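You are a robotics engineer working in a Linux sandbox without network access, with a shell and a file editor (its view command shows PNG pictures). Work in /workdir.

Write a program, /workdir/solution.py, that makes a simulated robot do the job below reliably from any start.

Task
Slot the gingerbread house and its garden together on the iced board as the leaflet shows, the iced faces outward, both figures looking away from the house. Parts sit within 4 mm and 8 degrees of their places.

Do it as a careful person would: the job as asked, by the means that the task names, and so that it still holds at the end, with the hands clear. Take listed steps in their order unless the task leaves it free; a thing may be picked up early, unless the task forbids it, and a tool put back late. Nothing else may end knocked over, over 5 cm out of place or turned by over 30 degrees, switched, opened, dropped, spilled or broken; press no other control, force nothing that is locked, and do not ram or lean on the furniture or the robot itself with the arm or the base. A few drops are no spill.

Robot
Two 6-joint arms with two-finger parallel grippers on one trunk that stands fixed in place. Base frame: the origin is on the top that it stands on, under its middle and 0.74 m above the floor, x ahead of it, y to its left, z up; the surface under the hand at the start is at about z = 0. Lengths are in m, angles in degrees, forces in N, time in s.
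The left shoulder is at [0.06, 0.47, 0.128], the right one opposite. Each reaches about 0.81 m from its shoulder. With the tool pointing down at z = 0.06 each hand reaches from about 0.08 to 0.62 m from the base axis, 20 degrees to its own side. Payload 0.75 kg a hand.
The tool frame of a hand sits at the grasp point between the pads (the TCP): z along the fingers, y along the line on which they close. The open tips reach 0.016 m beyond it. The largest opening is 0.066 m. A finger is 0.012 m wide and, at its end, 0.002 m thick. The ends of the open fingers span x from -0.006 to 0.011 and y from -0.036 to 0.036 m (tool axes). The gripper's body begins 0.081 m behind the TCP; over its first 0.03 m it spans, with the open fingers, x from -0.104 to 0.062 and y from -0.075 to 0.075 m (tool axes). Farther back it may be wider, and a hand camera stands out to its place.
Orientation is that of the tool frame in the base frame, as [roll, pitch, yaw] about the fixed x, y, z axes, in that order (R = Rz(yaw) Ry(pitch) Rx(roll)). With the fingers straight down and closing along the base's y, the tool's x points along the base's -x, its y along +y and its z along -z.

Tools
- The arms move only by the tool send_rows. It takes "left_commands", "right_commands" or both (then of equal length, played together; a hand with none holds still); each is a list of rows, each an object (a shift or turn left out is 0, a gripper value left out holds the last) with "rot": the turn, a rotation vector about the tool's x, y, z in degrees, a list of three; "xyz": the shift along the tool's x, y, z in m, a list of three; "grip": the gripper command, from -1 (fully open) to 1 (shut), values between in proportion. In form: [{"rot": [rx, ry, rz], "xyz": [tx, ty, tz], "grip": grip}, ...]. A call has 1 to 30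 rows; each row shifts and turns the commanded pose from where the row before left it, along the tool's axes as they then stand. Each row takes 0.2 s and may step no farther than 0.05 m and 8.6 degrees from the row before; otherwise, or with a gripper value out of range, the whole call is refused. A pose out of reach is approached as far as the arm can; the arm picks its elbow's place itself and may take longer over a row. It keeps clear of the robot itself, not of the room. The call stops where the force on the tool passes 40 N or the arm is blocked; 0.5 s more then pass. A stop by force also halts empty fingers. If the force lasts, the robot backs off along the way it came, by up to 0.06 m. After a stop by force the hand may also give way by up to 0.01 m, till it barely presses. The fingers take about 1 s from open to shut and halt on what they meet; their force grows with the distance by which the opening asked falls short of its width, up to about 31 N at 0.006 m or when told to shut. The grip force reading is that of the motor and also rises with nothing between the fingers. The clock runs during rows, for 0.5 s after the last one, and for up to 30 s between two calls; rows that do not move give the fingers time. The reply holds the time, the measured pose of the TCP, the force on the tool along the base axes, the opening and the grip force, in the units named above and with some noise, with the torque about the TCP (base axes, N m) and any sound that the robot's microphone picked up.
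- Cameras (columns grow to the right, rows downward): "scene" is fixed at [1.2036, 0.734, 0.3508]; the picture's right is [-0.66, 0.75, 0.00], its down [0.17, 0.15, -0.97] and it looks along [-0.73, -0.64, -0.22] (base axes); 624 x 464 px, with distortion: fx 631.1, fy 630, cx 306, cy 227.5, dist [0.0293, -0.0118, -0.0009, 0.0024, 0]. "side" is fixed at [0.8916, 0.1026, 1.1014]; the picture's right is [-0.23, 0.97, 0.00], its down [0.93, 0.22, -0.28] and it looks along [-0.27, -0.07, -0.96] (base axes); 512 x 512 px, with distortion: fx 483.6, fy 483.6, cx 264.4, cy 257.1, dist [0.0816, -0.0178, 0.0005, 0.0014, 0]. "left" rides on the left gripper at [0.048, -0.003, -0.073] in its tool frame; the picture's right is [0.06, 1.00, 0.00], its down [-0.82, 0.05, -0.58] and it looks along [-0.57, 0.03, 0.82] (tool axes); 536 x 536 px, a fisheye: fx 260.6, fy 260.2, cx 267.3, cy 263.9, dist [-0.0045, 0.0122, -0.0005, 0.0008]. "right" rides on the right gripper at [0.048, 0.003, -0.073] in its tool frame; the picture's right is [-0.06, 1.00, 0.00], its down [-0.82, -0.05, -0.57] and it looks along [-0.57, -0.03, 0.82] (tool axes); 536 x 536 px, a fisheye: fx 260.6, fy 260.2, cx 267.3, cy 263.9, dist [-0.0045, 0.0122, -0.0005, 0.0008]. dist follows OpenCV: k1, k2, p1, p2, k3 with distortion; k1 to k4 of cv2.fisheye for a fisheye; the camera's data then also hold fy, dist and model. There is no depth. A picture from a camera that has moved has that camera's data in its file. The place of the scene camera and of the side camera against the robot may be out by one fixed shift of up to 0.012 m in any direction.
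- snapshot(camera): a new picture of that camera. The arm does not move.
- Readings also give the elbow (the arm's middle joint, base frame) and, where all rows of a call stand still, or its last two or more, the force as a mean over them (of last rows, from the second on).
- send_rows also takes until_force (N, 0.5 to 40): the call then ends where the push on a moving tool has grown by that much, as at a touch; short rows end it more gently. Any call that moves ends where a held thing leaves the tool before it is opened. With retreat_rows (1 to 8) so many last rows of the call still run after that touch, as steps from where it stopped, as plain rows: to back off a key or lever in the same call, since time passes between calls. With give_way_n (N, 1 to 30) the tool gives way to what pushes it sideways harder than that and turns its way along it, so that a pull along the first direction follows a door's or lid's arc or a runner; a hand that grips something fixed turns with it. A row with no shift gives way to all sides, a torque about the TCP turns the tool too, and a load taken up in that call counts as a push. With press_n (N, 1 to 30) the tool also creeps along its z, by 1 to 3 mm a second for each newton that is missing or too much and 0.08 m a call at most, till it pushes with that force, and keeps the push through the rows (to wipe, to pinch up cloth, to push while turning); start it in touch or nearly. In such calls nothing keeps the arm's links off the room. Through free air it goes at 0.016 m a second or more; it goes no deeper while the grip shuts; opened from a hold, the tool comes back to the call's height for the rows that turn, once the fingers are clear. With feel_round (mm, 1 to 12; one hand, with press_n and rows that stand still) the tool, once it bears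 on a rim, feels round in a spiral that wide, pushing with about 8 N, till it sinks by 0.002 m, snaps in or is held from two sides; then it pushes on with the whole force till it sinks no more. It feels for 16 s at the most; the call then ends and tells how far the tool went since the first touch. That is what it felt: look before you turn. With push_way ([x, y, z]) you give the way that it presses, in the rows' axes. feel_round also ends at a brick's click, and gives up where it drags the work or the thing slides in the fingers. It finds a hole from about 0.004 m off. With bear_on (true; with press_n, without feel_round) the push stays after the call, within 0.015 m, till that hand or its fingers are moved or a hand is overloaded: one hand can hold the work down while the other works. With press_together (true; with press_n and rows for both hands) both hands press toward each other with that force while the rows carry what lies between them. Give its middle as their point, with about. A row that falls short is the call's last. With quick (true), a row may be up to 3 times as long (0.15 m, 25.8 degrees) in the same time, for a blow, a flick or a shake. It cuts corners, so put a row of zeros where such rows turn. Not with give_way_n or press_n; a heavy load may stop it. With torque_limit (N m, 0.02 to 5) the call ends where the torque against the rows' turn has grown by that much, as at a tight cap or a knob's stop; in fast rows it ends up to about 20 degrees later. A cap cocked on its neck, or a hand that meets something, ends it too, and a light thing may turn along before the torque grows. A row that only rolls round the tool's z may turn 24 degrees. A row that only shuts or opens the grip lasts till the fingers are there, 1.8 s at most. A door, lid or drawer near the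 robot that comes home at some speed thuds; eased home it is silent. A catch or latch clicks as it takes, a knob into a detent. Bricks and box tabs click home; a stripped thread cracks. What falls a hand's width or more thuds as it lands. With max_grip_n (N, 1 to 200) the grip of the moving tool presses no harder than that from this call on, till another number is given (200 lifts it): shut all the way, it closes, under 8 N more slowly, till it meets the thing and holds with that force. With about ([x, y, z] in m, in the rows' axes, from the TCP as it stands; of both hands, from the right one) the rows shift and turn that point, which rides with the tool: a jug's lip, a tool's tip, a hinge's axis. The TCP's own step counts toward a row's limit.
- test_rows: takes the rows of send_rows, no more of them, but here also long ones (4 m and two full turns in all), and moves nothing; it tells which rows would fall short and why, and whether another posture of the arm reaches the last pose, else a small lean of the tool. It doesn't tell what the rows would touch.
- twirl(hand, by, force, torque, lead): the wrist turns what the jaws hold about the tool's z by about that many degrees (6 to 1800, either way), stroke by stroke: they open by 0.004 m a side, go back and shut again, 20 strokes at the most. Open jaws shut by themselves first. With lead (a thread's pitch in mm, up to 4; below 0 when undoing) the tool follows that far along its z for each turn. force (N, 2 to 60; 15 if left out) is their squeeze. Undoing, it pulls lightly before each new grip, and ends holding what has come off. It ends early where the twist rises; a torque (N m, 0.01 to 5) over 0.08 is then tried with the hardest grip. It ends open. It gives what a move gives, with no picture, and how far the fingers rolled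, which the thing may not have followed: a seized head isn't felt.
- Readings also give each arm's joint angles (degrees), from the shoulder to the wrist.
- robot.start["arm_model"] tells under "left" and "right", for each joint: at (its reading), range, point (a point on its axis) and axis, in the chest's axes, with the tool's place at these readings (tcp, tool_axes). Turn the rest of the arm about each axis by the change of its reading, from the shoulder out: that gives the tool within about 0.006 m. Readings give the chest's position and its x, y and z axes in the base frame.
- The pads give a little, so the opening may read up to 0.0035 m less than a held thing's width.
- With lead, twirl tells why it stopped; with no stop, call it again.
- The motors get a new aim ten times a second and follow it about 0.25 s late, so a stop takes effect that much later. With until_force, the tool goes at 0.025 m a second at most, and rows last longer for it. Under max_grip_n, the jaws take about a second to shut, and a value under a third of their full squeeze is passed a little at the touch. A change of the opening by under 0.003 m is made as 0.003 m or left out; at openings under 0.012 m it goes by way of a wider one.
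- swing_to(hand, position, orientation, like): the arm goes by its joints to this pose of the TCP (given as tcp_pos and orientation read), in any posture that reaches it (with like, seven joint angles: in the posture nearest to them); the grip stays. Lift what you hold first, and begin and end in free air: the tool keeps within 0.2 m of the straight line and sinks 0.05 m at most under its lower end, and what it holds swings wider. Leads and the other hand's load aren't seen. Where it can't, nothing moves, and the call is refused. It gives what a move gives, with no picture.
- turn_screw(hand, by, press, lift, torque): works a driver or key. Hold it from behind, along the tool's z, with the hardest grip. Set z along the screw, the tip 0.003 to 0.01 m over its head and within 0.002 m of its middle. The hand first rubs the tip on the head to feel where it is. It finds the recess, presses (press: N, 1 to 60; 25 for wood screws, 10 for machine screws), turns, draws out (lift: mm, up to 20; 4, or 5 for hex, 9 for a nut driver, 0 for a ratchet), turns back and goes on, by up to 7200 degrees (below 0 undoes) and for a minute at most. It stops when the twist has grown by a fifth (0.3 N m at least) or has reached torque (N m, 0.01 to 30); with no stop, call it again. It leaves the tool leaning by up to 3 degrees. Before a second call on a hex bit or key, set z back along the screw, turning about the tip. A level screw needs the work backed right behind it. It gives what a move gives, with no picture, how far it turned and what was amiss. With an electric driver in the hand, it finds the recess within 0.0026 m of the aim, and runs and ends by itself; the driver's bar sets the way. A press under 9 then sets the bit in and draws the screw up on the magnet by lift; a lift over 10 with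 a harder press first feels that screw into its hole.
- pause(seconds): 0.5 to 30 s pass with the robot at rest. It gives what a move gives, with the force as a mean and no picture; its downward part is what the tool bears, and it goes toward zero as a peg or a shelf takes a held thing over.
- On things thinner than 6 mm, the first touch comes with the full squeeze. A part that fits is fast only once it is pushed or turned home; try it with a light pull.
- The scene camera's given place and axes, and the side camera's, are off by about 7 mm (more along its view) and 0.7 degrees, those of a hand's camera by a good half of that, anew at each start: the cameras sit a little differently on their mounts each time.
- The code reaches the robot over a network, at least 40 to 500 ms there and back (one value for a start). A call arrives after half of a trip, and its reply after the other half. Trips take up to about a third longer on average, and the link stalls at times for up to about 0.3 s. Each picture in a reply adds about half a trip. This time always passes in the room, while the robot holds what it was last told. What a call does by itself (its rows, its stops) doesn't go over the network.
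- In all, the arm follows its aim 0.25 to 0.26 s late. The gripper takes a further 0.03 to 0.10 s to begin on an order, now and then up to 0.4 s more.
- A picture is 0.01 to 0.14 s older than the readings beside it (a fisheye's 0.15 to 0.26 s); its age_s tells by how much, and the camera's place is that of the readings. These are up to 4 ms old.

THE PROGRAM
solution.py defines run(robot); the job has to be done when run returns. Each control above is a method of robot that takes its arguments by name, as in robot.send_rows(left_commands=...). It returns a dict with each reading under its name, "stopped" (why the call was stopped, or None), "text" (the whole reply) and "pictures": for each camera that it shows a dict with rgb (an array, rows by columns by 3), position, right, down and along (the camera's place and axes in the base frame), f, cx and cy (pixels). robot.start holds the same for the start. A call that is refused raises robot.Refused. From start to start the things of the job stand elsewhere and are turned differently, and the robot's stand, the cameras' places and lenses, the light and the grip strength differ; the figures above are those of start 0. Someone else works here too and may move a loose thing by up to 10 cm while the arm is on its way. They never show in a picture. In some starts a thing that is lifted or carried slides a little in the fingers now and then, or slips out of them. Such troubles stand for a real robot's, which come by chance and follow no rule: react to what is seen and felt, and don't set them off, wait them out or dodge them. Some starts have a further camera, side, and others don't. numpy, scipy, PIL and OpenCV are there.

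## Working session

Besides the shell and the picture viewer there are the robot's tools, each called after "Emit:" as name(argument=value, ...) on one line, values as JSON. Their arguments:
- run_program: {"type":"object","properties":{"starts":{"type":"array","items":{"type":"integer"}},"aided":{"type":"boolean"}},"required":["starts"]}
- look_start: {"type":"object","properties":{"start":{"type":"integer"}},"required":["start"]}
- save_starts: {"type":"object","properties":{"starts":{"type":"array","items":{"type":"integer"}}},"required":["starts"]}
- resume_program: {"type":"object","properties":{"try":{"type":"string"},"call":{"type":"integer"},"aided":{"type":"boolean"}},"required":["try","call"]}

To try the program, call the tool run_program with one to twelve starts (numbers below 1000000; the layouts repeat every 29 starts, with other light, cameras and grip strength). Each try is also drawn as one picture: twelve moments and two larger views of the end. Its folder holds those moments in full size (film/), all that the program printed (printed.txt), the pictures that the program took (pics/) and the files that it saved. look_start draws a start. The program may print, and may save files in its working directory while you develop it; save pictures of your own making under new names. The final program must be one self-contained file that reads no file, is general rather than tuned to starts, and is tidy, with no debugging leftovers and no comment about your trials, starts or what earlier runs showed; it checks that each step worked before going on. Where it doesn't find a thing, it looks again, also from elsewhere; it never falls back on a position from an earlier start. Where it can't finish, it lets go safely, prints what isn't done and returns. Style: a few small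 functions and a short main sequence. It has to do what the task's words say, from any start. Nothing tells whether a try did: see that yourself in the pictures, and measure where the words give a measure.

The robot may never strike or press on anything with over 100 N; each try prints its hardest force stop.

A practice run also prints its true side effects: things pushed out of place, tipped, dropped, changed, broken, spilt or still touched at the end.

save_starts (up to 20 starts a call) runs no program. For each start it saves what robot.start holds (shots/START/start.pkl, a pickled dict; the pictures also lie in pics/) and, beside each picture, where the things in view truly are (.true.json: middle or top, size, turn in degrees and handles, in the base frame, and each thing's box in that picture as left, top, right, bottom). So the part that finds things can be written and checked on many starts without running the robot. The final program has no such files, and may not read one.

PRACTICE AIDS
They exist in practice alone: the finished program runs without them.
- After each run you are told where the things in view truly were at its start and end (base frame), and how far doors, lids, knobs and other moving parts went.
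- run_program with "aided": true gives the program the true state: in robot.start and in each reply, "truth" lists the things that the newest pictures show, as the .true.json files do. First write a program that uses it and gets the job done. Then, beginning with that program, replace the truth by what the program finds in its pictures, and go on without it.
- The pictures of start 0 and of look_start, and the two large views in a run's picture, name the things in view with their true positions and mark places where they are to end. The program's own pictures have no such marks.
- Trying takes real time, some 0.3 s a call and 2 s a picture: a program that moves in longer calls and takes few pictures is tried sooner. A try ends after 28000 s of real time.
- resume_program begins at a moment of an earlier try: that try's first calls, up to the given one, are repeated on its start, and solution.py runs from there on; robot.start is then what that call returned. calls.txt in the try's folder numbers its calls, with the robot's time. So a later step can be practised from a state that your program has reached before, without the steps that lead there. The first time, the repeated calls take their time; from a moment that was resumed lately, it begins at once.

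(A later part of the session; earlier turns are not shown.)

```bash
cd /workdir && cat src/p1_math.py src/p2_kit.py
```

```text
"""Builds the gingerbread house and its garden on the iced board, in the leaflet's order.

The hand cameras match edge models of the kit to their pictures. One Kalman filter holds the pose of
every thing and the errors of both arms, so each picture also calibrates the arm that took it. Every
pick and every fit is planned free of collisions, felt home with a light touch and checked by eye.
"""
import contextlib
import functools
import itertools

import cv2
import numpy as np
from scipy.spatial.distance import cdist
from scipy.spatial.transform import Rotation

MM, DEG = 1e-3, np.pi / 180
EX, EY, EZ = np.eye(3)
RNG = np.random.default_rng(0)


class Trouble(Exception):
    """A step did not work out; the caller looks again and retries."""


class Barred(Trouble):
    """No free way was found; nothing has moved."""


class Missing(Trouble):
    def __init__(self, thing):
        super().__init__(f"the {thing.kind} is not seen where it should be")
        self.thing = thing


# ---------------------------------------------------------------- poses

def unit(v):
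    return v / (np.linalg.norm(v, axis=-1, keepdims=True) + 1e-12)


def shift(v):
    pose = np.eye(4)
    pose[:3, 3] = v
    return pose


def turn(vector, about=(0, 0, 0)):
    pose = np.eye(4)
    pose[:3, :3] = cv2.Rodrigues(np.asarray(vector, float))[0]
    pose[:3, 3] = about - pose[:3, :3] @ about
    return pose


def at(x=0., y=0., z=0., yaw=0., pitch=0., roll=0.):
    """A pose from millimetres and degrees."""
    return shift(np.array([x, y, z]) * MM) @ turn(EZ * yaw * DEG) @ turn(EY * pitch * DEG) @ turn(EX * roll * DEG)


def aimed(origin, z, y):
    """The frame with this z axis whose y axis lies nearest to the given one."""
    pose, z = shift(origin), unit(z)
    y = unit(y - z * (y @ z))
    pose[:3, :3] = np.c_[np.cross(y, z), y, z]
    return pose


def inverse(pose):
    result = np.eye(4)
    result[:3, :3] = pose[:3, :3].T
    result[:3, 3] = -pose[:3, 3] @ pose[:3, :3]
    return result


def apply(pose, points):
    return points @ pose[:3, :3].T + pose[:3, 3]


def from_twist(twist):
    return shift(twist[:3]) @ turn(twist[3:])


def to_twist(pose):
    return np.r_[pose[:3, 3], Rotation.from_matrix(pose[:3, :3]).as_rotvec()]


def adjoint(pose):
    result = np.zeros((6, 6))
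    result[:3, :3] = result[3:, 3:] = pose[:3, :3]
    result[:3, 3:] = np.cross(pose[:3, 3], pose[:3, :3].T).T
    return result


def gap(a, b):
    """Distance and angle between two poses."""
    twist = to_twist(inverse(a) @ b)
    return np.linalg.norm(twist[:3]), np.linalg.norm(twist[3:])


def blend(a, b, share):
    return a @ from_twist(to_twist(inverse(a) @ b) * share)


def heading(pose):
    return np.arctan2(pose[1, 0], pose[0, 0])


def wrap(angle):
    return (angle + np.pi) % (2 * np.pi) - np.pi


def sigmas(x, y, z, rx, ry, rz):
    """Standard deviations of a pose from millimetres and degrees."""
    return np.array([x * MM, y * MM, z * MM, rx * DEG, ry * DEG, rz * DEG])


# ---------------------------------------------------------------- kinematics

UPPER_ARM, FOREARM, HAND = np.array([0.05955, 0, 0.3]), 0.3, 0.1998
JOINT_AXES = (2, 1, 1, 2, 1, 2)
LOW, HIGH = np.array([[-120, -70, 24, -130, 14, -165], [120, 67, 150, 130, 116, 165]]) * DEG


def chain(shoulder, q):
    """Tool poses, joint axes and points on these axes for joint angles of shape (..., 6)."""
    frame, axes, frames = np.eye(3), [], []
    for joint, axis in enumerate(JOINT_AXES):
        i, j = (axis + 1) % 3, (axis + 2) % 3
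        step = np.zeros(q.shape[:-1] + (3, 3))
        step[..., axis, axis] = 1
        step[..., i, i] = step[..., j, j] = np.cos(q[..., joint])
        step[..., j, i] = np.sin(q[..., joint])
        step[..., i, j] = -step[..., j, i]
        frame = frame @ step
        frames.append(frame)
        axes.append(frame[..., axis])
    elbow = shoulder + frames[1] @ UPPER_ARM
    wrist = elbow + FOREARM * frames[2][..., 2]
    tool = np.zeros(q.shape[:-1] + (4, 4))
    tool[..., :3, :3], tool[..., :3, 3], tool[..., 3, 3] = frame, wrist + HAND * frame[..., 2], 1
    base = shoulder + 0 * elbow
    return tool, np.stack(axes, -2), np.stack([base, base, elbow, wrist, wrist, wrist], -2)


def joint_angles(shoulder, tool):
    """Joint angles, elbow up and wrist bent down, for tool poses (..., 4, 4); NaN out of reach."""
    wrist = tool[..., :3, 3] - HAND * tool[..., :3, 2] - shoulder
    out, up = np.hypot(wrist[..., 0], wrist[..., 1]), wrist[..., 2]
    upper, crook = np.linalg.norm(UPPER_ARM), np.arctan2(UPPER_ARM[0], UPPER_ARM[2])
    cosine = (out ** 2 + up ** 2 - upper ** 2 - FOREARM ** 2) / (2 * upper * FOREARM)
    bend = np.where(np.abs(cosine) <= 1, np.arccos(np.clip(cosine, -1, 1)), np.nan)
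    q = np.zeros(out.shape + (6,))
    q[..., 0] = np.arctan2(wrist[..., 1], wrist[..., 0])
    q[..., 1] = np.arctan2(out, up) - np.arctan2(FOREARM * np.sin(bend), upper + FOREARM * cosine) - crook
    q[..., 2] = bend + crook
    rest = np.swapaxes(chain(shoulder, q)[0][..., :3, :3], -1, -2) @ tool[..., :3, :3]
    q[..., 3] = np.arctan2(rest[..., 1, 2], rest[..., 0, 2])
    q[..., 4] = np.arccos(np.clip(rest[..., 2, 2], -1, 1))
    q[..., 5] = np.arctan2(rest[..., 2, 1], -rest[..., 2, 0])
    return q


def within_limits(q):
    return ((q > LOW) & (q < HIGH)).all(-1)


def gravity_torques(tool, axes, points):
    """What the weight of the links puts on each joint, in N m."""
    masses = ((1.0, (points[1] + points[2]) / 2, 1), (0.9, (points[2] + points[3]) / 2, 2),
              (0.9, apply(tool, np.array([-0.02, 0, -0.1])), 5))
    return sum(9.81 * mass * np.sum(np.cross(EZ, centre - points) * axes, 1) * (np.arange(6) <= last)
               for mass, centre, last in masses)


def hand_spheres():
    """Rows of x, y, z and radius that fill the shut gripper, and the way each moves as it opens."""
    rows = []
    for depth in (1.3, 4, 7.5, 11.5, 16.5, 22.5, 30, 38, 47, 57, 68, 80):
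        radius = min(1 + 0.24 * depth, 15.5)
        low, high = -2 - 0.384 * min(depth, 66) + radius, 8.5 + 0.33 * min(depth, 66) - radius
        for x in np.linspace(low, high, int(np.ceil((high - low) / (1.4 * radius))) + 1):
            rows += [(x, side * radius, 16 - depth, radius, side) for side in (-1, 1)]
    rows += [(x, y, -91, 19, 0) for x in (-14, 18) for y in (-66, -40, -13, 13, 40, 66)]
    rows += [(54, 0, -86, 17, 0), (-80, 0, -116, 35, 0), (-45, 0, -116, 35, 0)]
    rows += [(0, 0, z, 43, 0) for z in (-128, -165, -200)]
    rows = np.array(rows)
    return rows[:, :4] * MM, rows[:, 4]


HAND_SPHERES, JAW_SIDES = hand_spheres()
LINK_RADII = np.array([45, 45, 45, 45, 45, 48, 30, 27, 27, 32, 45, 45]) * MM


# ---------------------------------------------------------------- shapes (outlines in mm)

ANY, WOOD, BISCUIT, GREEN, CHOCOLATE, WHITE, SUGAR, RED, YELLOW, DARK = range(10)
FLAT, NOWHERE = at(roll=-90), at(z=-2000)


def box(x0, x1, z0, z1, corner=0.):
    if not corner:
        return np.array([(x0, z0), (x1, z0), (x1, z1), (x0, z1)], float)
    centres = box(x0 + corner, x1 - corner, z0 + corner, z1 - corner)
    return np.vstack([arc(x, z, corner, 180 + 90 * i, 270 + 90 * i, 4) for i, (x, z) in enumerate(centres)])


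def arc(x, z, radius, start, end, count):
    angles = np.linspace(start, end, count) * DEG
    return np.c_[x + radius * np.cos(angles), z + radius * np.sin(angles)]


def disc(x, z, radius):
    return arc(x, z, radius, 0, 337.5, 16)


def mirrored(*pieces):
    """A symmetric outline from its right half, given from the bottom up."""
    half = np.vstack(pieces)
    return np.vstack([half, half[half[:, 0] > 1e-6][::-1] * (-1, 1)])


def tab(half_width):
    return [(half_width - 1.5, -10), (half_width, -8.5), (half_width, 0)]


def dots(colour, radius, *places):
    return [(colour, disc(side * x, z, radius)) for x, z in places for side in ((1, -1) if x else (1,))]


class Slab:
    """Outlines in the x-z plane of a frame, thickened along its y; the -y face may carry patches of colour.

    The first outline runs anticlockwise and holes run clockwise.
    """

    def __init__(self, outlines, colour, thickness=6., patches=(), both=False, rim=None, frame=np.eye(4)):
        self.half, self.colour, self.both, self.frame = thickness * MM / 2, colour, both, frame
        self.rim = colour if rim is None else rim
        outlines = [ring * MM for ring in outlines]
        patches = [(shade, ring * MM) for shade, ring in patches]
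        self.starts = np.vstack(outlines)
        self.sides = np.vstack([np.roll(ring, -1, 0) - ring for ring in outlines])
        low, high = self.starts.min(0), self.starts.max(0)
        self.centre = np.insert((low + high) / 2, 1, 0)
        self.extent = np.insert((high - low) / 2, 1, self.half)
        self.size = (high - low).max()
        self.paint(outlines, patches, low - 12 * MM, high + 12 * MM)
        self.trace(outlines, patches)

    def paint(self, outlines, patches, low, high):
        """Rasters of the colour and of the signed distance from the outline."""
        self.low, self.high, self.cell = low, high, max(0.2 * MM, self.size / 700)
        self.colours = np.zeros(np.ceil((high - low) / self.cell).astype(int)[::-1] + 2, np.uint8)
        for shade, rings in [(self.colour, outlines)] + [(shade, [ring]) for shade, ring in patches]:
            cv2.fillPoly(self.colours, [np.int32((ring - low) / self.cell * 16) for ring in rings], shade, shift=4)
        inside = np.uint8(self.colours > 0)
        self.distances = self.cell * (cv2.distanceTransform(1 - inside, cv2.DIST_L2, 5)
                                      - cv2.distanceTransform(inside, cv2.DIST_L2, 5))

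    def trace(self, outlines, patches):
        """Points on all edges, each with its tangent and the normals of the two faces that meet there."""
        spacing, rows = np.clip(self.size / 50, 1.2 * MM, 4 * MM), []
        for ring, is_patch in [(ring, False) for ring in outlines] + [(ring, True) for _, ring in patches]:
            corners = np.insert(ring, 1, 0, 1)
            sides = np.roll(corners, -1, 0) - corners
            normals = np.cross(EY, unit(sides))
            lengths = np.linalg.norm(sides, axis=1)
            ends = np.cumsum(lengths)
            along = np.arange(spacing / 2, ends[-1], spacing)
            k = np.searchsorted(ends, along)
            points = corners[k] + sides[k] * (1 - (ends[k] - along) / lengths[k])[:, None]
            for face in (-EY,) if is_patch and not self.both else (-EY, EY):
                rows.append(np.stack([points + face * self.half, unit(sides[k]), face + 0 * points,
                                      normals[k] * (not is_patch)], 1))
            before = np.roll(normals, 1, 0)
            convex = (np.sum(before * unit(sides), 1) < -0.02) & (not is_patch)
            count = int(np.ceil(2 * self.half / spacing))
            for y in (np.arange(count) + 0.5) / count * 2 - 1:
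                rows.append(np.stack([corners + EY * y * self.half, EY + 0 * corners, before, normals], 1)[convex])
        self.edges = np.vstack(rows)

    def lookup(self, raster, flat):
        cells = ((np.clip(flat, self.low, self.high) - self.low) / self.cell + 0.5).astype(int)
        return raster[cells[..., 1], cells[..., 0]]

    def distance(self, points):
        """Signed distance of points in the slab's frame."""
        flat = points[..., ::2]
        across = np.maximum(self.lookup(self.distances, flat),
                            np.linalg.norm(np.maximum(np.abs(points - self.centre) - self.extent, 0)[..., ::2], axis=-1)
                            - np.all((flat > self.low) & (flat < self.high), -1))
        through = np.abs(points[..., 1]) - self.half
        return np.where((across > 0) & (through > 0), np.hypot(across, through), np.maximum(across, through))

    def hit(self, origin, rays):
        """Range and colour at which rays from one origin meet the slab; the range is infinite at a miss."""
        ranges, colours = np.full(len(rays), np.inf), np.zeros(len(rays), int)
        with np.errstate(divide="ignore", invalid="ignore"):
            walls = (self.centre + self.extent * np.array([-1.001, 1.001])[:, None, None] - origin) / rays
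            enter, leave = np.maximum(walls.min(0).max(1), 0), walls.max(0).min(1)
            k = np.flatnonzero(enter < leave)
            colour = self.lookup(self.colours, (origin + rays[k] * enter[k, None])[:, ::2])
            on_face = (colour > 0) & (walls.min(0).argmax(1)[k] == 1)
            ranges[k[on_face]] = enter[k[on_face]]
            colours[k[on_face]] = colour[on_face] if self.both or origin[1] < 0 else self.colour
            k = k[~on_face]
            way, start = rays[k][:, None, ::2], self.starts - origin[::2]
            scale = way[..., 0] * self.sides[:, 1] - way[..., 1] * self.sides[:, 0]
            far = (start[:, 0] * self.sides[:, 1] - start[:, 1] * self.sides[:, 0]) / scale
            share = (start[:, 0] * way[..., 1] - start[:, 1] * way[..., 0]) / scale
            met = (share >= 0) & (share <= 1) & (far >= enter[k, None]) & (far <= leave[k, None])
        ranges[k], colours[k] = np.where(met, far, np.inf).min(1, initial=np.inf), self.rim
        return ranges, colours


def gable(doorway, patches):
    down, out = np.array([np.cos(PITCH * DEG), -np.sin(PITCH * DEG)]), np.array([np.sin(PITCH * DEG), np.cos(PITCH * DEG)])
    peg = [(0, APEX) + down * (ROOF_DROP + s) + out * h
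           for s, h in ((10, 0), (10, 9.5), (8.5, 11), (-8.5, 11), (-10, 9.5), (-10, 0))]
    notch = [(36.7, 0), (38.2, 1.5), (38.2, 29), (45.8, 29), (45.8, 1.5), (47.3, 0), (56, 0), (56, 52)]
    return [Slab([mirrored(*doorway, notch, peg, [(0, APEX)])], BISCUIT, patches=patches + dots(YELLOW, 6, (0, 69)))]


PITCH, APEX, ROOF_DROP = 40, 99, 43
BOUGHS = [(26, 0), (26, 3), (12.5, 22), (20.3, 22), (20.3, 23.5), (10.4, 41.3), (15, 41.3)]
BOARD_SLOTS = [(42, 30, 6.8, 41), (0, -12, 17, 6.8), (108, 60, 25, 6.8), (36, -62, 17, 6.8), (95, -90, 31, 6.8)]
SHAPES = {
    "board": [Slab([box(-140, 140, -110, 110, 12)], WHITE, 18, rim=ANY, frame=at(z=-9) @ FLAT, patches=[
        (DARK, box(side * x - a / 2, side * x + a / 2, y - b / 2, y + b / 2))
        for x, y, a, b in BOARD_SLOTS for side in ((1, -1) if x else (1,))] + dots(DARK, 2.3, (108, -25)))],
    "leaflet": [Slab([box(-215, 215, 0, 303)], WHITE, 3, rim=ANY, frame=at(roll=-30) @ at(y=1.5))],
    "wall": [Slab([mirrored(tab(20), [(56, 0), (56, 56), (47.3, 56), (45.8, 54.5), (45.8, 28), (38.2, 28),
                                      (38.2, 54.5), (36.7, 56)])], BISCUIT, patches=dots(RED, 3, (8, 8), (24, 8)))],
    "door": [Slab([mirrored(tab(8), [(12, 0)], arc(0, 28, 12, 0, 90, 5))], CHOCOLATE)],
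    "door gable": gable([arc(0, 28, 13.5, 90, 0, 5), [(13.5, 0)]], dots(GREEN, 3, (27.5, 20), (27.5, 33.5), (27.5, 47))),
    "window gable": gable([], []),
    "roof": [Slab([box(-62, 62, -42, 42), box(37.5, 46.5, -11.5, 11.5)[::-1], box(-46.5, -37.5, -11.5, 11.5)[::-1]],
                  BISCUIT, patches=dots(YELLOW, 4.3, (55, 0)) + dots(RED, 4, (18, 11), (18, -11))
                  + dots(GREEN, 4, (0, 11), (0, -11)))],
    "chimney": [Slab([mirrored([(0, 10), (12.5, 0), (15, 0), (15, 30)])], BISCUIT, 23), Slab([box(-16, 16, 30, 33)], SUGAR, 26)],
    "lower tree": [Slab([mirrored(tab(12), BOUGHS, [(9.7, 54), (5.2, 54), (3.7, 52.5), (3.7, 26)])], GREEN)],
    "upper tree": [Slab([mirrored([(3.7, 27), (3.7, 1.5), (5.2, 0)], BOUGHS, [(0, 78)])], GREEN)],
    "lollipop": [Slab([disc(0, 0, 10)], RED, 0.2, both=True), Slab([box(-2, 2, -50, -9)], SUGAR, 0.2, both=True)],
    "snowman": [Slab([mirrored(tab(8), [(13, 0), (13, 2), (10.5, 2.3)], arc(0, 13, 15, -30, 60, 4),
                               arc(0, 35, 10, -54, 90, 5))], SUGAR, patches=dots(RED, 2, (0, 34)))],
    "man": [Slab([mirrored(tab(8), [(11.5, 0), (7, 17.6), (7, 25)], arc(13.5, 29.5, 4.5, -90, 90, 5), [(4, 35)],
                           arc(0, 42.5, 8.5, -45, 90, 5))], BISCUIT)],
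    "fence": [Slab([mirrored(tab(15), [(32, 0), (32, 24), (24, 32), (16, 24), (8, 32), (0, 24)])], BISCUIT)],
}

# Where the parts stand in each rack, whose frame lies at the middle of its top.
RACKS = {
    "right": [("wall", at(-40, -55)), ("wall", at(-40, 0)), ("door", at(70, -110)),
              ("door gable", at(-40, 55, -12)), ("window gable", at(-40, 110, -12)),
              ("lower tree", at(75, -55)), ("lower tree", at(75, 0)),
              ("upper tree", at(75, 55, -12)), ("upper tree", at(75, 110, -12))],
    "left": [("roof", at(-35, 35, 30)), ("roof", at(-35, 100, 30)), ("chimney", at(70, -106)),
             ("snowman", at(0, -110)), ("man", at(-70, -110)), ("fence", at(-50, -40)), ("fence", at(50, -40))],
}

# Slots in which a part can wait: those of its kind and, for small parts, the long ones.
RACK_SLOTS = {side: {kind: [local for other, local in parts if other == kind] for kind, _ in parts} for side, parts in RACKS.items()}
for small in ("door", "lower tree", "snowman", "man", "fence"):
    RACK_SLOTS["left"][small] = [at(-35, 35), at(-35, 100)] + RACK_SLOTS["left"].get(small, [])
    RACK_SLOTS["right"][small] = [at(-40, -55), at(-40, 0)] + RACK_SLOTS["right"].get(small, [])


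def rack_shape(side):
    lengths = {"wall": 41, "door": 17, "door gable": 113, "window gable": 113, "lower tree": 25, "upper tree": 53,
               "roof": 125, "snowman": 17, "man": 17, "fence": 31}
    slots = [(DARK, box(-0.5, 0.5, -3.4, 3.4) * (lengths[kind], 1) + local[:2, 3] / MM) for kind, local in RACKS[side] if kind in lengths]
    return [Slab([box(-110, 110, -140, 140, 10)], WOOD, 20, slots, frame=at(z=-10) @ FLAT)]


SHAPES |= {side + " rack": rack_shape(side) for side in RACKS}


def roof_place(side):
    return at(0, 30, APEX, yaw=90 * side) @ at(roll=PITCH - 90) @ at(y=-3, z=-ROOF_DROP - 1)


# The leaflet's steps: the kind of part and its pose on the board, whose candy path leads along -y.
STEPS = [("wall", at(42, 30, yaw=90)), ("wall", at(-42, 30, yaw=-90)), ("door", at(0, -12)),
         ("door gable", at(0, -12)), ("window gable", at(0, 72, yaw=180)),
         ("roof", roof_place(1)), ("roof", roof_place(-1)), ("chimney", at(0, 30, 95.8)),
         ("lower tree", at(108, 60)), ("lower tree", at(-108, 60)),
         ("upper tree", at(108, 60, yaw=90)), ("upper tree", at(-108, 60, yaw=90)),
         ("lollipop", at(108, -25, 38)), ("lollipop", at(-108, -25, 38)),
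         ("snowman", at(36, -62)), ("man", at(-36, -62)), ("fence", at(95, -90)), ("fence", at(-95, -90))]
```

```bash
cd /workdir && cat src/p5_plan.py
```

```text
# ---------------------------------------------------------------- planning

def strain(q):
    """Grows as joint angles near their limits or the elbow straightens; infinite beyond the limits."""
    margins = np.minimum((q - LOW) / (np.array([5, 6, 26, 20, 15, 15]) * DEG), (HIGH - q) / (12 * DEG))
    return np.where(within_limits(q), np.sum(np.clip(1 - margins, 0, 1) ** 2, -1), np.inf)


def crowding(gaps):
    return np.where(gaps > 1.2 * MM, 1.5 * np.clip(1 - gaps / (7 * MM), 0, 1) ** 2, np.inf)


def between(a, b, step):
    return np.linspace(a, b, int(np.abs(b - a).max() / step) + 2)


# Planes that bound the arms' space: the table top, which may be grazed, and the room's furniture all round.
BOUNDS = np.array([(0, 0, -1, 0.003), (0, 0, 1, 0.7), (-1, 0, 0, 0.14), (1, 0, 0, 0.86), (-0.25, 1, 0, 0.57), (-0.25, -1, 0, 0.57)])
OUTERMOST = [0, 1, 10, 11, 38, 39, 42, 43, 56, 57, 60, 61, 86, 91, 92, 97, 98, 99]


class Room:
    """Finds ways and viewpoints that keep an arm, with what it carries, clear of everything else."""

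    def __init__(self, sight):
        self.sight, self.things = sight, sight.things

    def balls(self, arm, q, opening):
        centres, radii = arm.spheres(q, opening)
        for load in self.things:
            if load.parent is arm:
                tool, rows = chain(arm.shoulder, q)[0] @ load.local, load.spheres()
                centres = np.concatenate([centres, rows[:, :3] @ np.swapaxes(tool[..., :3, :3], -1, -2)
                                          + tool[..., None, :3, 3]], -2)
                radii = np.r_[radii, rows[:, 3]]
        return centres, radii

    def space(self, centres, radii, ignore=(), table=True):
        """The distance of each ball from the things, true up to 6 cm, and from the bounds of the space over the table."""
        radii = np.broadcast_to(radii, centres.shape[:-1])
        gaps = (BOUNDS[:, 3] - centres @ BOUNDS[:, :3].T).min(-1) - radii if table else np.full(radii.shape, 0.06)
        for thing in self.things:
            if thing not in ignore and not isinstance(thing.parent, ArmModel):
                pose, (middle, radius) = thing.pose(), thing.bounds()
                near = np.sum((centres - apply(pose, middle)) ** 2, -1) < (radii + radius + np.clip(gaps, 0, 0.06)) ** 2
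                if near.any():
                    gaps[near] = np.minimum(gaps[near], thing.distance(pose, centres[near]) - radii[near])
        return gaps

    def apart(self, centres, radii, arm, postures):
        """The distance of sets of balls from an arm in any of its postures, less a margin."""
        theirs, sizes = self.balls(arm, postures, arm.opening)
        ours, few = (radii > 5 * MM) | (np.arange(len(radii)) % 5 == 0), (sizes > 5 * MM) | (np.arange(len(sizes)) % 5 == 0)
        gaps = cdist(centres[:, ours].reshape(-1, 3), theirs[:, few].reshape(-1, 3)) - np.tile(sizes[few], len(postures))
        return (gaps.min(1).reshape(len(centres), -1) - radii[ours]).min(1) - 15 * MM

    def clearance(self, arm, q):
        """For each posture, the distances from the things and from the other arm."""
        centres, radii = self.balls(arm, q, arm.opening)
        return np.c_[self.space(centres, radii).min(1), self.apart(centres, radii, arm.partner, arm.partner.state()[0][None])]

    def raised(self, arm, q, scattered=0):
        """A posture, the same with the hand higher and nearer to the shoulder, and some scattered around it."""
        tool = chain(arm.shoulder, q)[0]
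        inward = unit((arm.shoulder - tool[:3, 3]) * (1, 1, 0))
        moves = [EZ * up + inward * back for up in (0.03, 0.07, 0.13) for back in (0, 0.03, 0.08)]
        moves += [-tool[:3, 2] * back for back in (0.03, 0.06, 0.1)]
        postures = joint_angles(arm.shoulder, np.array([shift(move) @ tool for move in moves]))
        postures = np.vstack([postures, q + RNG.normal((0, -0.15, 0, 0, 0, 0), (0.12, 0.12, 0.2, 0.25, 0.25, 0.25), (scattered, 6))])
        return [q, *postures[within_limits(postures)]]

    def route(self, arm, start, goal):
        """Postures from start to goal with as wide a berth as can be had; only near its ends may a way be tight."""
        ends = np.array([start, goal])
        tight, places = self.clearance(arm, ends), chain(arm.shoulder, ends)[0][:, :3, 3]
        if tight[1, 1] < min(5 * MM, tight[0, 1]) or tight[:, 0].min() < -4 * MM:
            raise Barred(f"the {arm.name} arm's way is barred")
        legs = {}

        def is_free(a, b, berth):
            key = a.tobytes() + b.tobytes()
            if key not in legs:
                q = between(a, b, 1.2 * DEG)
                legs[key] = self.clearance(arm, q), np.linalg.norm(chain(arm.shoulder, q)[0][:, None, :3, 3] - places, axis=-1)
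            gaps, away = legs[key]
            return (gaps >= np.minimum((tight - 1.5 * MM + 12 * berth * away[..., None]).min(1), berth)).all()

        middles = [[]] + [[q] for q in self.raised(arm, (start + goal) / 2)[1::3] + [arm.rest]]
        for berth, scattered in ((30 * MM, 0), (18 * MM, 0), (12 * MM, 40), (6 * MM, 80), (3 * MM, 120)):
            if is_free(start, goal, berth):
                return [start, goal]
            firsts = [q for q in self.raised(arm, start, scattered) if is_free(start, q, berth)]
            lasts = [q for q in self.raised(arm, goal, scattered) if is_free(q, goal, berth)]
            routes = [[start, first, *middle, last, goal] for first in firsts for last in lasts for middle in middles]
            routes.sort(key=lambda route: np.linalg.norm(np.diff(route, axis=0) * (1, 1.3, 1, 0.4, 0.5, 0.3), axis=1).sum())
            for route in routes[:300] + [route for route in routes[300:] if route[2] is arm.rest][:50]:
                if all(is_free(a, b, berth) for a, b in zip(route[1:], route[2:-1])):
                    return route
        raise Barred(f"no free way for the {arm.name} arm")

    def rough_costs(self, arm, tools, opening, ignore):
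        """A quick lower bound of site_costs, from the joints and a few balls of the hand."""
        costs = 3 * strain(joint_angles(arm.shoulder, tools)).max(-1)
        k = np.isfinite(costs)
        hand = (HAND_SPHERES[:, :3] + np.outer(JAW_SIDES * opening / 2, EY))[OUTERMOST]
        centres = hand @ np.swapaxes(tools[k][:, 0, :3, :3], -1, -2) + tools[k][:, :1, :3, 3]
        costs[k] += crowding(self.space(centres, HAND_SPHERES[OUTERMOST, 3], ignore).min(1))
        return costs

    def site_costs(self, arm, tools, opening, ignore):
        """How hard it is to put the hand at all poses of a set, for sets of shape (sets, poses, 4, 4)."""
        q = joint_angles(arm.shoulder, tools)
        centres, radii = arm.spheres(np.nan_to_num(q), opening)
        gaps = self.space(centres, radii, ignore) - np.where(radii > 16 * MM, 4 * MM, 0)
        return 3 * strain(q).max(1) + crowding(gaps.min((1, 2)))

    def viewpoint(self, arm, points, facing, poses, others, near, avoid=()):
        """The posture from which an arm's camera best sees some points, clear of the other arm's postures."""
        focus, count, other = points.mean(0), 5000, arm.partner
        azimuth, elevation = RNG.uniform(0, 2 * np.pi, count), RNG.uniform(15, 80, count) * DEG
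        toward = -np.c_[np.cos(azimuth) * np.cos(elevation), np.sin(azimuth) * np.cos(elevation), np.sin(elevation)]
        distance = RNG.uniform(0.14, 0.3, count)
        across = unit(np.cross(toward, RNG.normal(size=(count, 3))))
        cameras = np.tile(np.eye(4), (count, 1, 1))
        cameras[:, :3] = np.stack([across, np.cross(toward, across), toward, focus - toward * distance[:, None]], -1)
        q = joint_angles(arm.shoulder, cameras @ at(roll=-20) @ inverse(arm.mount))
        merit = (0.25 + np.abs(toward @ facing)) / distance ** 0.7 / (1 + strain(q))
        merit /= 1 + 0.4 * np.nan_to_num(np.abs(q - near)).max(1)
        for earlier in avoid:
            merit *= np.clip(np.linalg.norm(cameras[:, :3, 3] - earlier, axis=1) / 0.12, 0.1, 1)
        order, best = np.argsort(-merit)[:np.count_nonzero(merit)], (0, None)
        for k in np.array_split(order, len(order) // 80 + 1) if len(order) else ():
            if merit[k[0]] < best[0]:
                break
            centres, radii = self.balls(arm, q[k], arm.opening)
            free = (self.apart(centres, radii, other, others) > 15 * MM) & (self.space(centres, radii).min(1) > 22 * MM)
            for i in k[free]:
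                if merit[i] > best[0]:
                    eye = cameras[i, :3, 3]
                    balls = [arm.spheres(q[i], arm.opening), other.spheres(others[0], other.opening)]
                    ranges = self.sight.cast(eye, unit(points - eye), poses, balls)[0]
                    shown = np.mean(ranges > np.linalg.norm(points - eye, axis=1) - 8 * MM)
                    best = max(best, (merit[i] * shown ** 2, q[i]), key=lambda entry: entry[0])
        if best[1] is None:
            raise Barred(f"no viewpoint for the {arm.name} arm")
        return best[1]


# ---------------------------------------------------------------- grasps

PAD = np.array([(x, 0, 16 - depth) for depth in range(1, 30, 2) for x in range(-14, 20, 2)
                if -2 - 0.384 * depth < x < 8.5 + 0.33 * depth]) * MM


class Grasps:
    """Poses of the tool in a thing's frame that all close on one width, each with what speaks against it."""

    def __init__(self, poses, costs, width):
        self.poses, self.costs, self.width = np.array(poses), np.array(costs), width

    def clear_of(self, part):
        """Those in which the fingers meet the part only where they are meant to."""
        hand = HAND_SPHERES[:, :3] + np.outer(JAW_SIDES * (self.width / 2 + 1.5 * MM), EY)
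        centres = hand @ np.swapaxes(self.poses[:, :3, :3], 1, 2) + self.poses[:, None, :3, 3]
        k = (part.distance(np.eye(4), centres) - HAND_SPHERES[:, 3]).min(1) > 1 * MM
        return Grasps(self.poses[k], self.costs[k], self.width)


def face_grasps(slab, leverage):
    """Grips on the two faces of a slab, from above and from either side."""
    spots = np.stack(np.meshgrid(*[np.arange(c - e - 9 * MM, c + e + 9 * MM, 3 * MM) if axis != 1 else [0]
                                   for axis, (c, e) in enumerate(zip(slab.centre, slab.extent))]), -1).reshape(-1, 3)
    poses, costs = [], []
    for lean in np.arange(-75, 76, 7.5) * DEG:
        for side in (-1, 1):
            tool = aimed(np.zeros(3), np.array([np.sin(lean), 0, -np.cos(lean)]), side * EY)
            pads = spots[:, None] + apply(tool, PAD)
            inside = slab.lookup(slab.colours, pads[..., ::2]) > 0
            area = 4 * inside.sum(1)
            middle = np.sum(pads[..., 0] * inside, 1) / np.maximum(inside.sum(1), 1)
            too_deep = slab.lookup(slab.colours, (spots + apply(tool, np.array([3, 0, -17]) * MM))[:, ::2]) > 0
            for k in np.flatnonzero((area >= 100) & (inside[:, :10].mean(1) > 0.6) & ~too_deep):
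                poses.append(slab.frame @ shift(spots[k]) @ tool)
                hidden = area[k] * MM ** 2 / (np.count_nonzero(slab.colours) * slab.cell ** 2)
                costs.append(3 * max(0, 1 - area[k] / 380) ** 2 + 3 * max(0, hidden - 0.25) + leverage * abs(middle[k])
                             + 0.5 * lean ** 2)
    return Grasps(poses, costs, 2 * slab.half)


def pinches(frames, width, depths, cost, leans=np.arange(-82.5, 83, 7.5)):
    """Grips on two opposite points that lie along a frame's y, at any angle about that line."""
    choices = [(frame, lean, side, depth) for frame in frames for lean in leans for side in (0, 180) for depth in depths]
    poses = [frame @ at(pitch=lean) @ at(yaw=side, roll=180) @ at(x=-3, z=depth - 16) for frame, lean, side, depth in choices]
    return Grasps(poses, [cost + 0.4 * np.arccos(-pose[2, 2]) ** 2 + 0.1 * (max(depths) - depth)
                          for pose, (*_, depth) in zip(poses, choices)], width * MM)


# Height and width of a pinch on a part's rim, how deep the fingers go, and what speaks against it.
RIMS = {"door": (26, 24, (7, 12), 5), "snowman": (13, 30, (6, 8), 6), "man": (29.5, 36, (8, 13), 5),
        "lower tree": (41.3, 30, (8,), 5), "upper tree": (41.3, 30, (8,), 5)}


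@functools.cache
def grasps_of(part):
    kind = part.kind
    if kind == "chimney":
        return [face_grasps(Slab([box(-half, half, 12, 33)], BISCUIT, width, frame=at(yaw=yaw)), 40)
                for half, width, yaw in ((15, 24, 0), (12, 30, 90))]
    if kind == "lollipop":
        return [pinches([at(roll=roll) for roll in (0, 20, 35, 47, 57)], 20, (3, 6, 11), 0, range(-140, 141, 10)).clear_of(part),
                pinches([at(z=-down, pitch=-90) for down in (24, 32)], 4, (3,), 1.2, range(-60, 31, 10)).clear_of(part)]
    faces = [face_grasps(part.shape[0], 12 if kind == "roof" else 35)]
    return faces + [pinches([at(z=RIMS[kind][0], yaw=90)], *RIMS[kind][1:]).clear_of(part)] if kind in RIMS else faces


class Joint:
    """How a kind of part goes home.

    It comes along the last of its axes, or from above if it has none, and edges meet at the levels (mm over
    its place). Its foot lies below its origin, has a half thickness and a half length, and is tipped to find
    the opening. Turns about its z axis that change nothing are listed. Where the part slides to one end of its
    play once it sits, the middle of that play lies aside of its place (mm).
    """

    def __init__(self, levels, tip=0., foot=(0, 0, 0), axes=np.eye(3), turns=(0,), middle=(0, 0)):
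        self.levels, self.tip, self.own_axes, self.turns, self.middle = np.array(levels) * MM, tip, axes, turns, middle
        self.foot, self.half, self.top = -EZ * foot[0] * MM, foot[1] * MM, self.levels.max(initial=0)
        self.ends = self.foot + np.outer((-1, 1), EX) * foot[2] * MM

    def axes(self, place):
        return place[:3, :3] if self.own_axes is None else self.own_axes

    def pose(self, place, height, tip=0., aside=(0, 0)):
        """The part's pose at a height over its place, tipped about its foot's lower edge and moved aside (mm)."""
        edge = self.foot - EY * np.sign(tip) * self.half
        return place @ shift(np.r_[np.multiply(aside, MM), height] @ self.axes(place)) @ turn(EX * tip * DEG, edge)

    def offset(self, place, pose, tip):
        """The height of a pose over the place, and how far it lies aside (mm)."""
        edge = self.foot - EY * np.sign(tip) * self.half
        move = self.axes(place) @ (apply(inverse(place) @ pose, edge) - edge)
        return move[2], move[:2] / MM


TAB, EITHER_WAY = dict(levels=[10], tip=11, foot=(10, 3, 8)), (0, 180)
JOINTS = {"wall": Joint([10], 11, (10, 3, 20)), "snowman": Joint(**TAB), "man": Joint(**TAB),
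          "door": Joint(**TAB, turns=EITHER_WAY), "fence": Joint(**TAB, turns=EITHER_WAY),
          "door gable": Joint([56, 28], foot=(0, 0, 42)), "window gable": Joint([56, 28], foot=(0, 0, 42)),
          "lower tree": Joint(**TAB, turns=EITHER_WAY), "upper tree": Joint([54, 27], turns=EITHER_WAY),
          "roof": Joint([11], foot=(0, 0, 42), axes=np.array([EX, EZ, -EY]), middle=(0, 3)),
          "chimney": Joint([7], turns=EITHER_WAY), "lollipop": Joint([12], 11, (50, 2, 0), turns=range(0, 360, 20))}
RACK_JOINTS = JOINTS | {kind: Joint([12], 11, (depth, 3, 25))
                        for kind, depth in (("door gable", 0), ("window gable", 0), ("upper tree", 0), ("roof", 42))}
LAYING = Joint([], axes=None, turns=range(0, 360, 20))
BACK, HOVER = shift(-EZ * 0.035), 6 * MM


class Plan:
    """A way to take a part and set it down on a base.

    It holds the grasp and its width, the part's turn at the start, its pose on the base and how it is tipped.
    """

    def __init__(self, cost, arm=None, part=None, joint=None, base=None, grasp=None, width=0., roll=None, local=None, tip=0.):
        self.cost, self.arm, self.part, self.joint, self.base = cost, arm, part, joint, base
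        self.grasp, self.width, self.roll, self.local, self.tip = grasp, width, roll, local, tip

    def place(self):
        return self.base.pose() @ self.local if self.base else self.local

    def hand(self, *state):
        """The tool's pose that holds the part in a state of its joint."""
        return self.joint.pose(self.place(), *state) @ inverse(self.part.local)

    def offset(self, tip=0.):
        return self.joint.offset(self.place(), self.part.pose(), tip)

    def axis(self):
        return self.place()[:3, :3] @ self.joint.axes(self.place())[2]

    def highest(self):
        """How far the higher end of the part's foot lies over its place."""
        return ((apply(self.part.pose(), self.joint.ends) - apply(self.place(), self.joint.ends)) @ self.axis()).max()


def plan_move(room, arm, part, joint, base, places):
    """The cheapest plan that takes a part to one of the places on the base."""
    pose, best, held = part.pose(), Plan(np.inf), part.parent is arm
    rolls = [at(yaw=roll) for roll in (range(0, 360, 10) if part.kind == "lollipop" and not held else (0,))]
    ends = [(place @ at(yaw=yaw), tip) for place in places for yaw in joint.turns for tip in {joint.tip, -joint.tip}]
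    for grasps in [Grasps([inverse(part.local)], [0], arm.opening)] if held else grasps_of(part):
        g, opening = grasps.poses, grasps.width + 7 * MM
        taking = np.array([[tool, tool @ BACK, shift(EZ * 0.02) @ tool] for tool in (pose @ roll @ g for roll in rolls)]).swapaxes(1, 2)
        costs = np.zeros((1, 1, 1)) if held else room.rough_costs(arm, taking, opening, (part,))[:, None] + grasps.costs
        useful = np.isfinite(costs).any((0, 1))
        if not useful.any():
            continue
        g, taking, extra = g[useful], taking[:, useful], grasps.costs[useful]
        setting = np.array([[place @ g, place @ g @ BACK, joint.pose(place, joint.top / 2, tip) @ g,
                             joint.pose(place, joint.top + HOVER, tip) @ g]
                            for place, tip in ((base.pose() @ local if base else local, tip) for local, tip in ends)]).swapaxes(1, 2)
        costs = costs[..., useful] + room.rough_costs(arm, setting, opening, (part,))
        costs += RNG.uniform(0, 0.15, costs.shape)
        order = np.argsort(costs, None)[:min(3000, np.isfinite(costs).sum())]
        for batch in range(0, len(order), 100):
            i, j, k = np.unravel_index(order[batch:batch + 100], costs.shape)
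            if costs[i[0], j[0], k[0]] > best.cost - 0.1:
                break
            exact = room.site_costs(arm, setting[j, k], opening, (part,)) + extra[k]
            if not held:
                exact += room.site_costs(arm, taking[i, k], opening, (part,))
            n = exact.argmin()
            if exact[n] < best.cost:
                best = Plan(exact[n], arm, part, joint, base, g[k[n]], grasps.width, rolls[i[n]], *ends[j[n]])
    return best


# ---------------------------------------------------------------- shifting the board or a rack

# A state holds x, y and the yaw times this length.
SWING = 0.14


def bridge(x, slot, edge, lean, cost):
    """A slot, the grips with one finger in it and the other outside an edge, and how far they may lean."""
    side = slot + 3.4 * np.sign(edge)
    return at(x, slot), pinches([at(x, (side + edge) / 2, -4)], abs(edge - side), (2,), cost), lean * DEG


BRIDGES = {"board": [bridge(side * x, *rest) for x, *rest in ((95, -90, -110, 46, 1.5), (108, 60, 110, 23, 0)) for side in (-1, 1)],
           "left rack": [bridge(0, 100, 140, 23, 0)]}


def flat_pose(thing, state):
    return shift((state[0], state[1], 2 * thing.shape[0].half)) @ turn(EZ * state[2] / SWING)


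def flat_state(pose):
    return np.array([pose[0, 3], pose[1, 3], heading(pose) * SWING])


def board_room(room, yaws):
    """Spots on the table, and how far the board stays from other things there as it turns through the yaws."""
    points = np.vstack([apply(thing.pose() @ slab.frame, slab.edges[::5, 0]) for thing in room.things
                        for slab in thing.shape if thing.parent is None and thing.kind != "board"])
    points = points[(np.abs(points[:, 2] - 0.01) < 0.015) & (np.abs(points[:, 1]) < 0.36)]
    spots = np.stack(np.meshgrid(np.arange(0.4, 0.56, 0.005), np.arange(-0.14, 0.14, 0.005)), -1).reshape(-1, 2)
    gaps = np.full(len(spots), np.inf)
    for yaw in yaws:
        beyond = np.abs((points[:, :2] - spots[:, None]) @ turn(EZ * yaw)[:2, :2]) - (0.128, 0.098)
        gaps = np.minimum(gaps, (np.linalg.norm(np.maximum(beyond, 0), axis=-1) + np.minimum(beyond.max(-1), 0)).min(1) - 12 * MM)
    return spots, gaps


def free_state(room, x, y, yaw):
    """The state of the board with this yaw that lies nearest to a wished spot and leaves some room."""
    spots, gaps = board_room(room, [yaw * DEG])
    return np.r_[spots[np.argmax(np.minimum(gaps, 12 * MM) - 0.1 * np.linalg.norm(spots - (x * MM, y * MM), axis=1))], yaw * DEG * SWING]


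def board_path(room, start, goal):
    """States that take the board to a goal by way of the spot where it has most room to turn."""
    goal = np.r_[goal[:2], start[2] + wrap((goal[2] - start[2]) / SWING) * SWING]
    spots, gaps = board_room(room, between(start[2], goal[2], 0.02) / SWING)
    detours = np.linalg.norm(spots - start[:2], axis=1) + np.linalg.norm(spots - goal[:2], axis=1)
    pivot = spots[np.argmax(np.minimum(gaps, 20 * MM) - 0.08 * detours)]
    corners = [start, np.r_[pivot, start[2]], np.r_[pivot, goal[2]], goal]
    return np.vstack([start] + [between(a, b, 0.015)[1:] for a, b in zip(corners, corners[1:]) if np.abs(b - a).max() > 4 * MM])


def plan_stroke(room, arms, thing, path):
    """The arm, grasp and width that take a thing farthest along a path, and the number of states they reach."""
    family, poses, best = room.sight.family(thing), np.array([flat_pose(thing, state) for state in path]), (0, None)
    for slot, grasps, lean in BRIDGES[thing.kind]:
        if all(part.distance(part.local, slot[None, :3, 3])[0] > 8 * MM for part in family[1:]):
            for arm in arms:
                for g, cost in zip(grasps.poses, grasps.costs):
                    tools = np.stack([poses @ g, poses @ g @ BACK], 1)
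                    if -g[2, 2] < np.cos(lean) or not within_limits(joint_angles(arm.shoulder, tools[0])).all():
                        continue
                    costs = np.maximum.accumulate(np.r_[room.site_costs(arm, tools[:1], grasps.width + 4 * MM, (thing,)),
                                                        room.site_costs(arm, tools[1:], grasps.width + 4 * MM, family)])
                    merits = np.arange(len(path)) + 3 * (np.arange(len(path)) == len(path) - 1) - 2 * (costs + cost) + 9
                    reached = merits[1:].argmax() + 1
                    best = max(best, (merits[reached], (arm, g, grasps.width, reached + 1)), key=lambda entry: entry[0])
    if best[1] is None:
        raise Barred(f"no grip on the {thing.kind}")
    return best[1]
```

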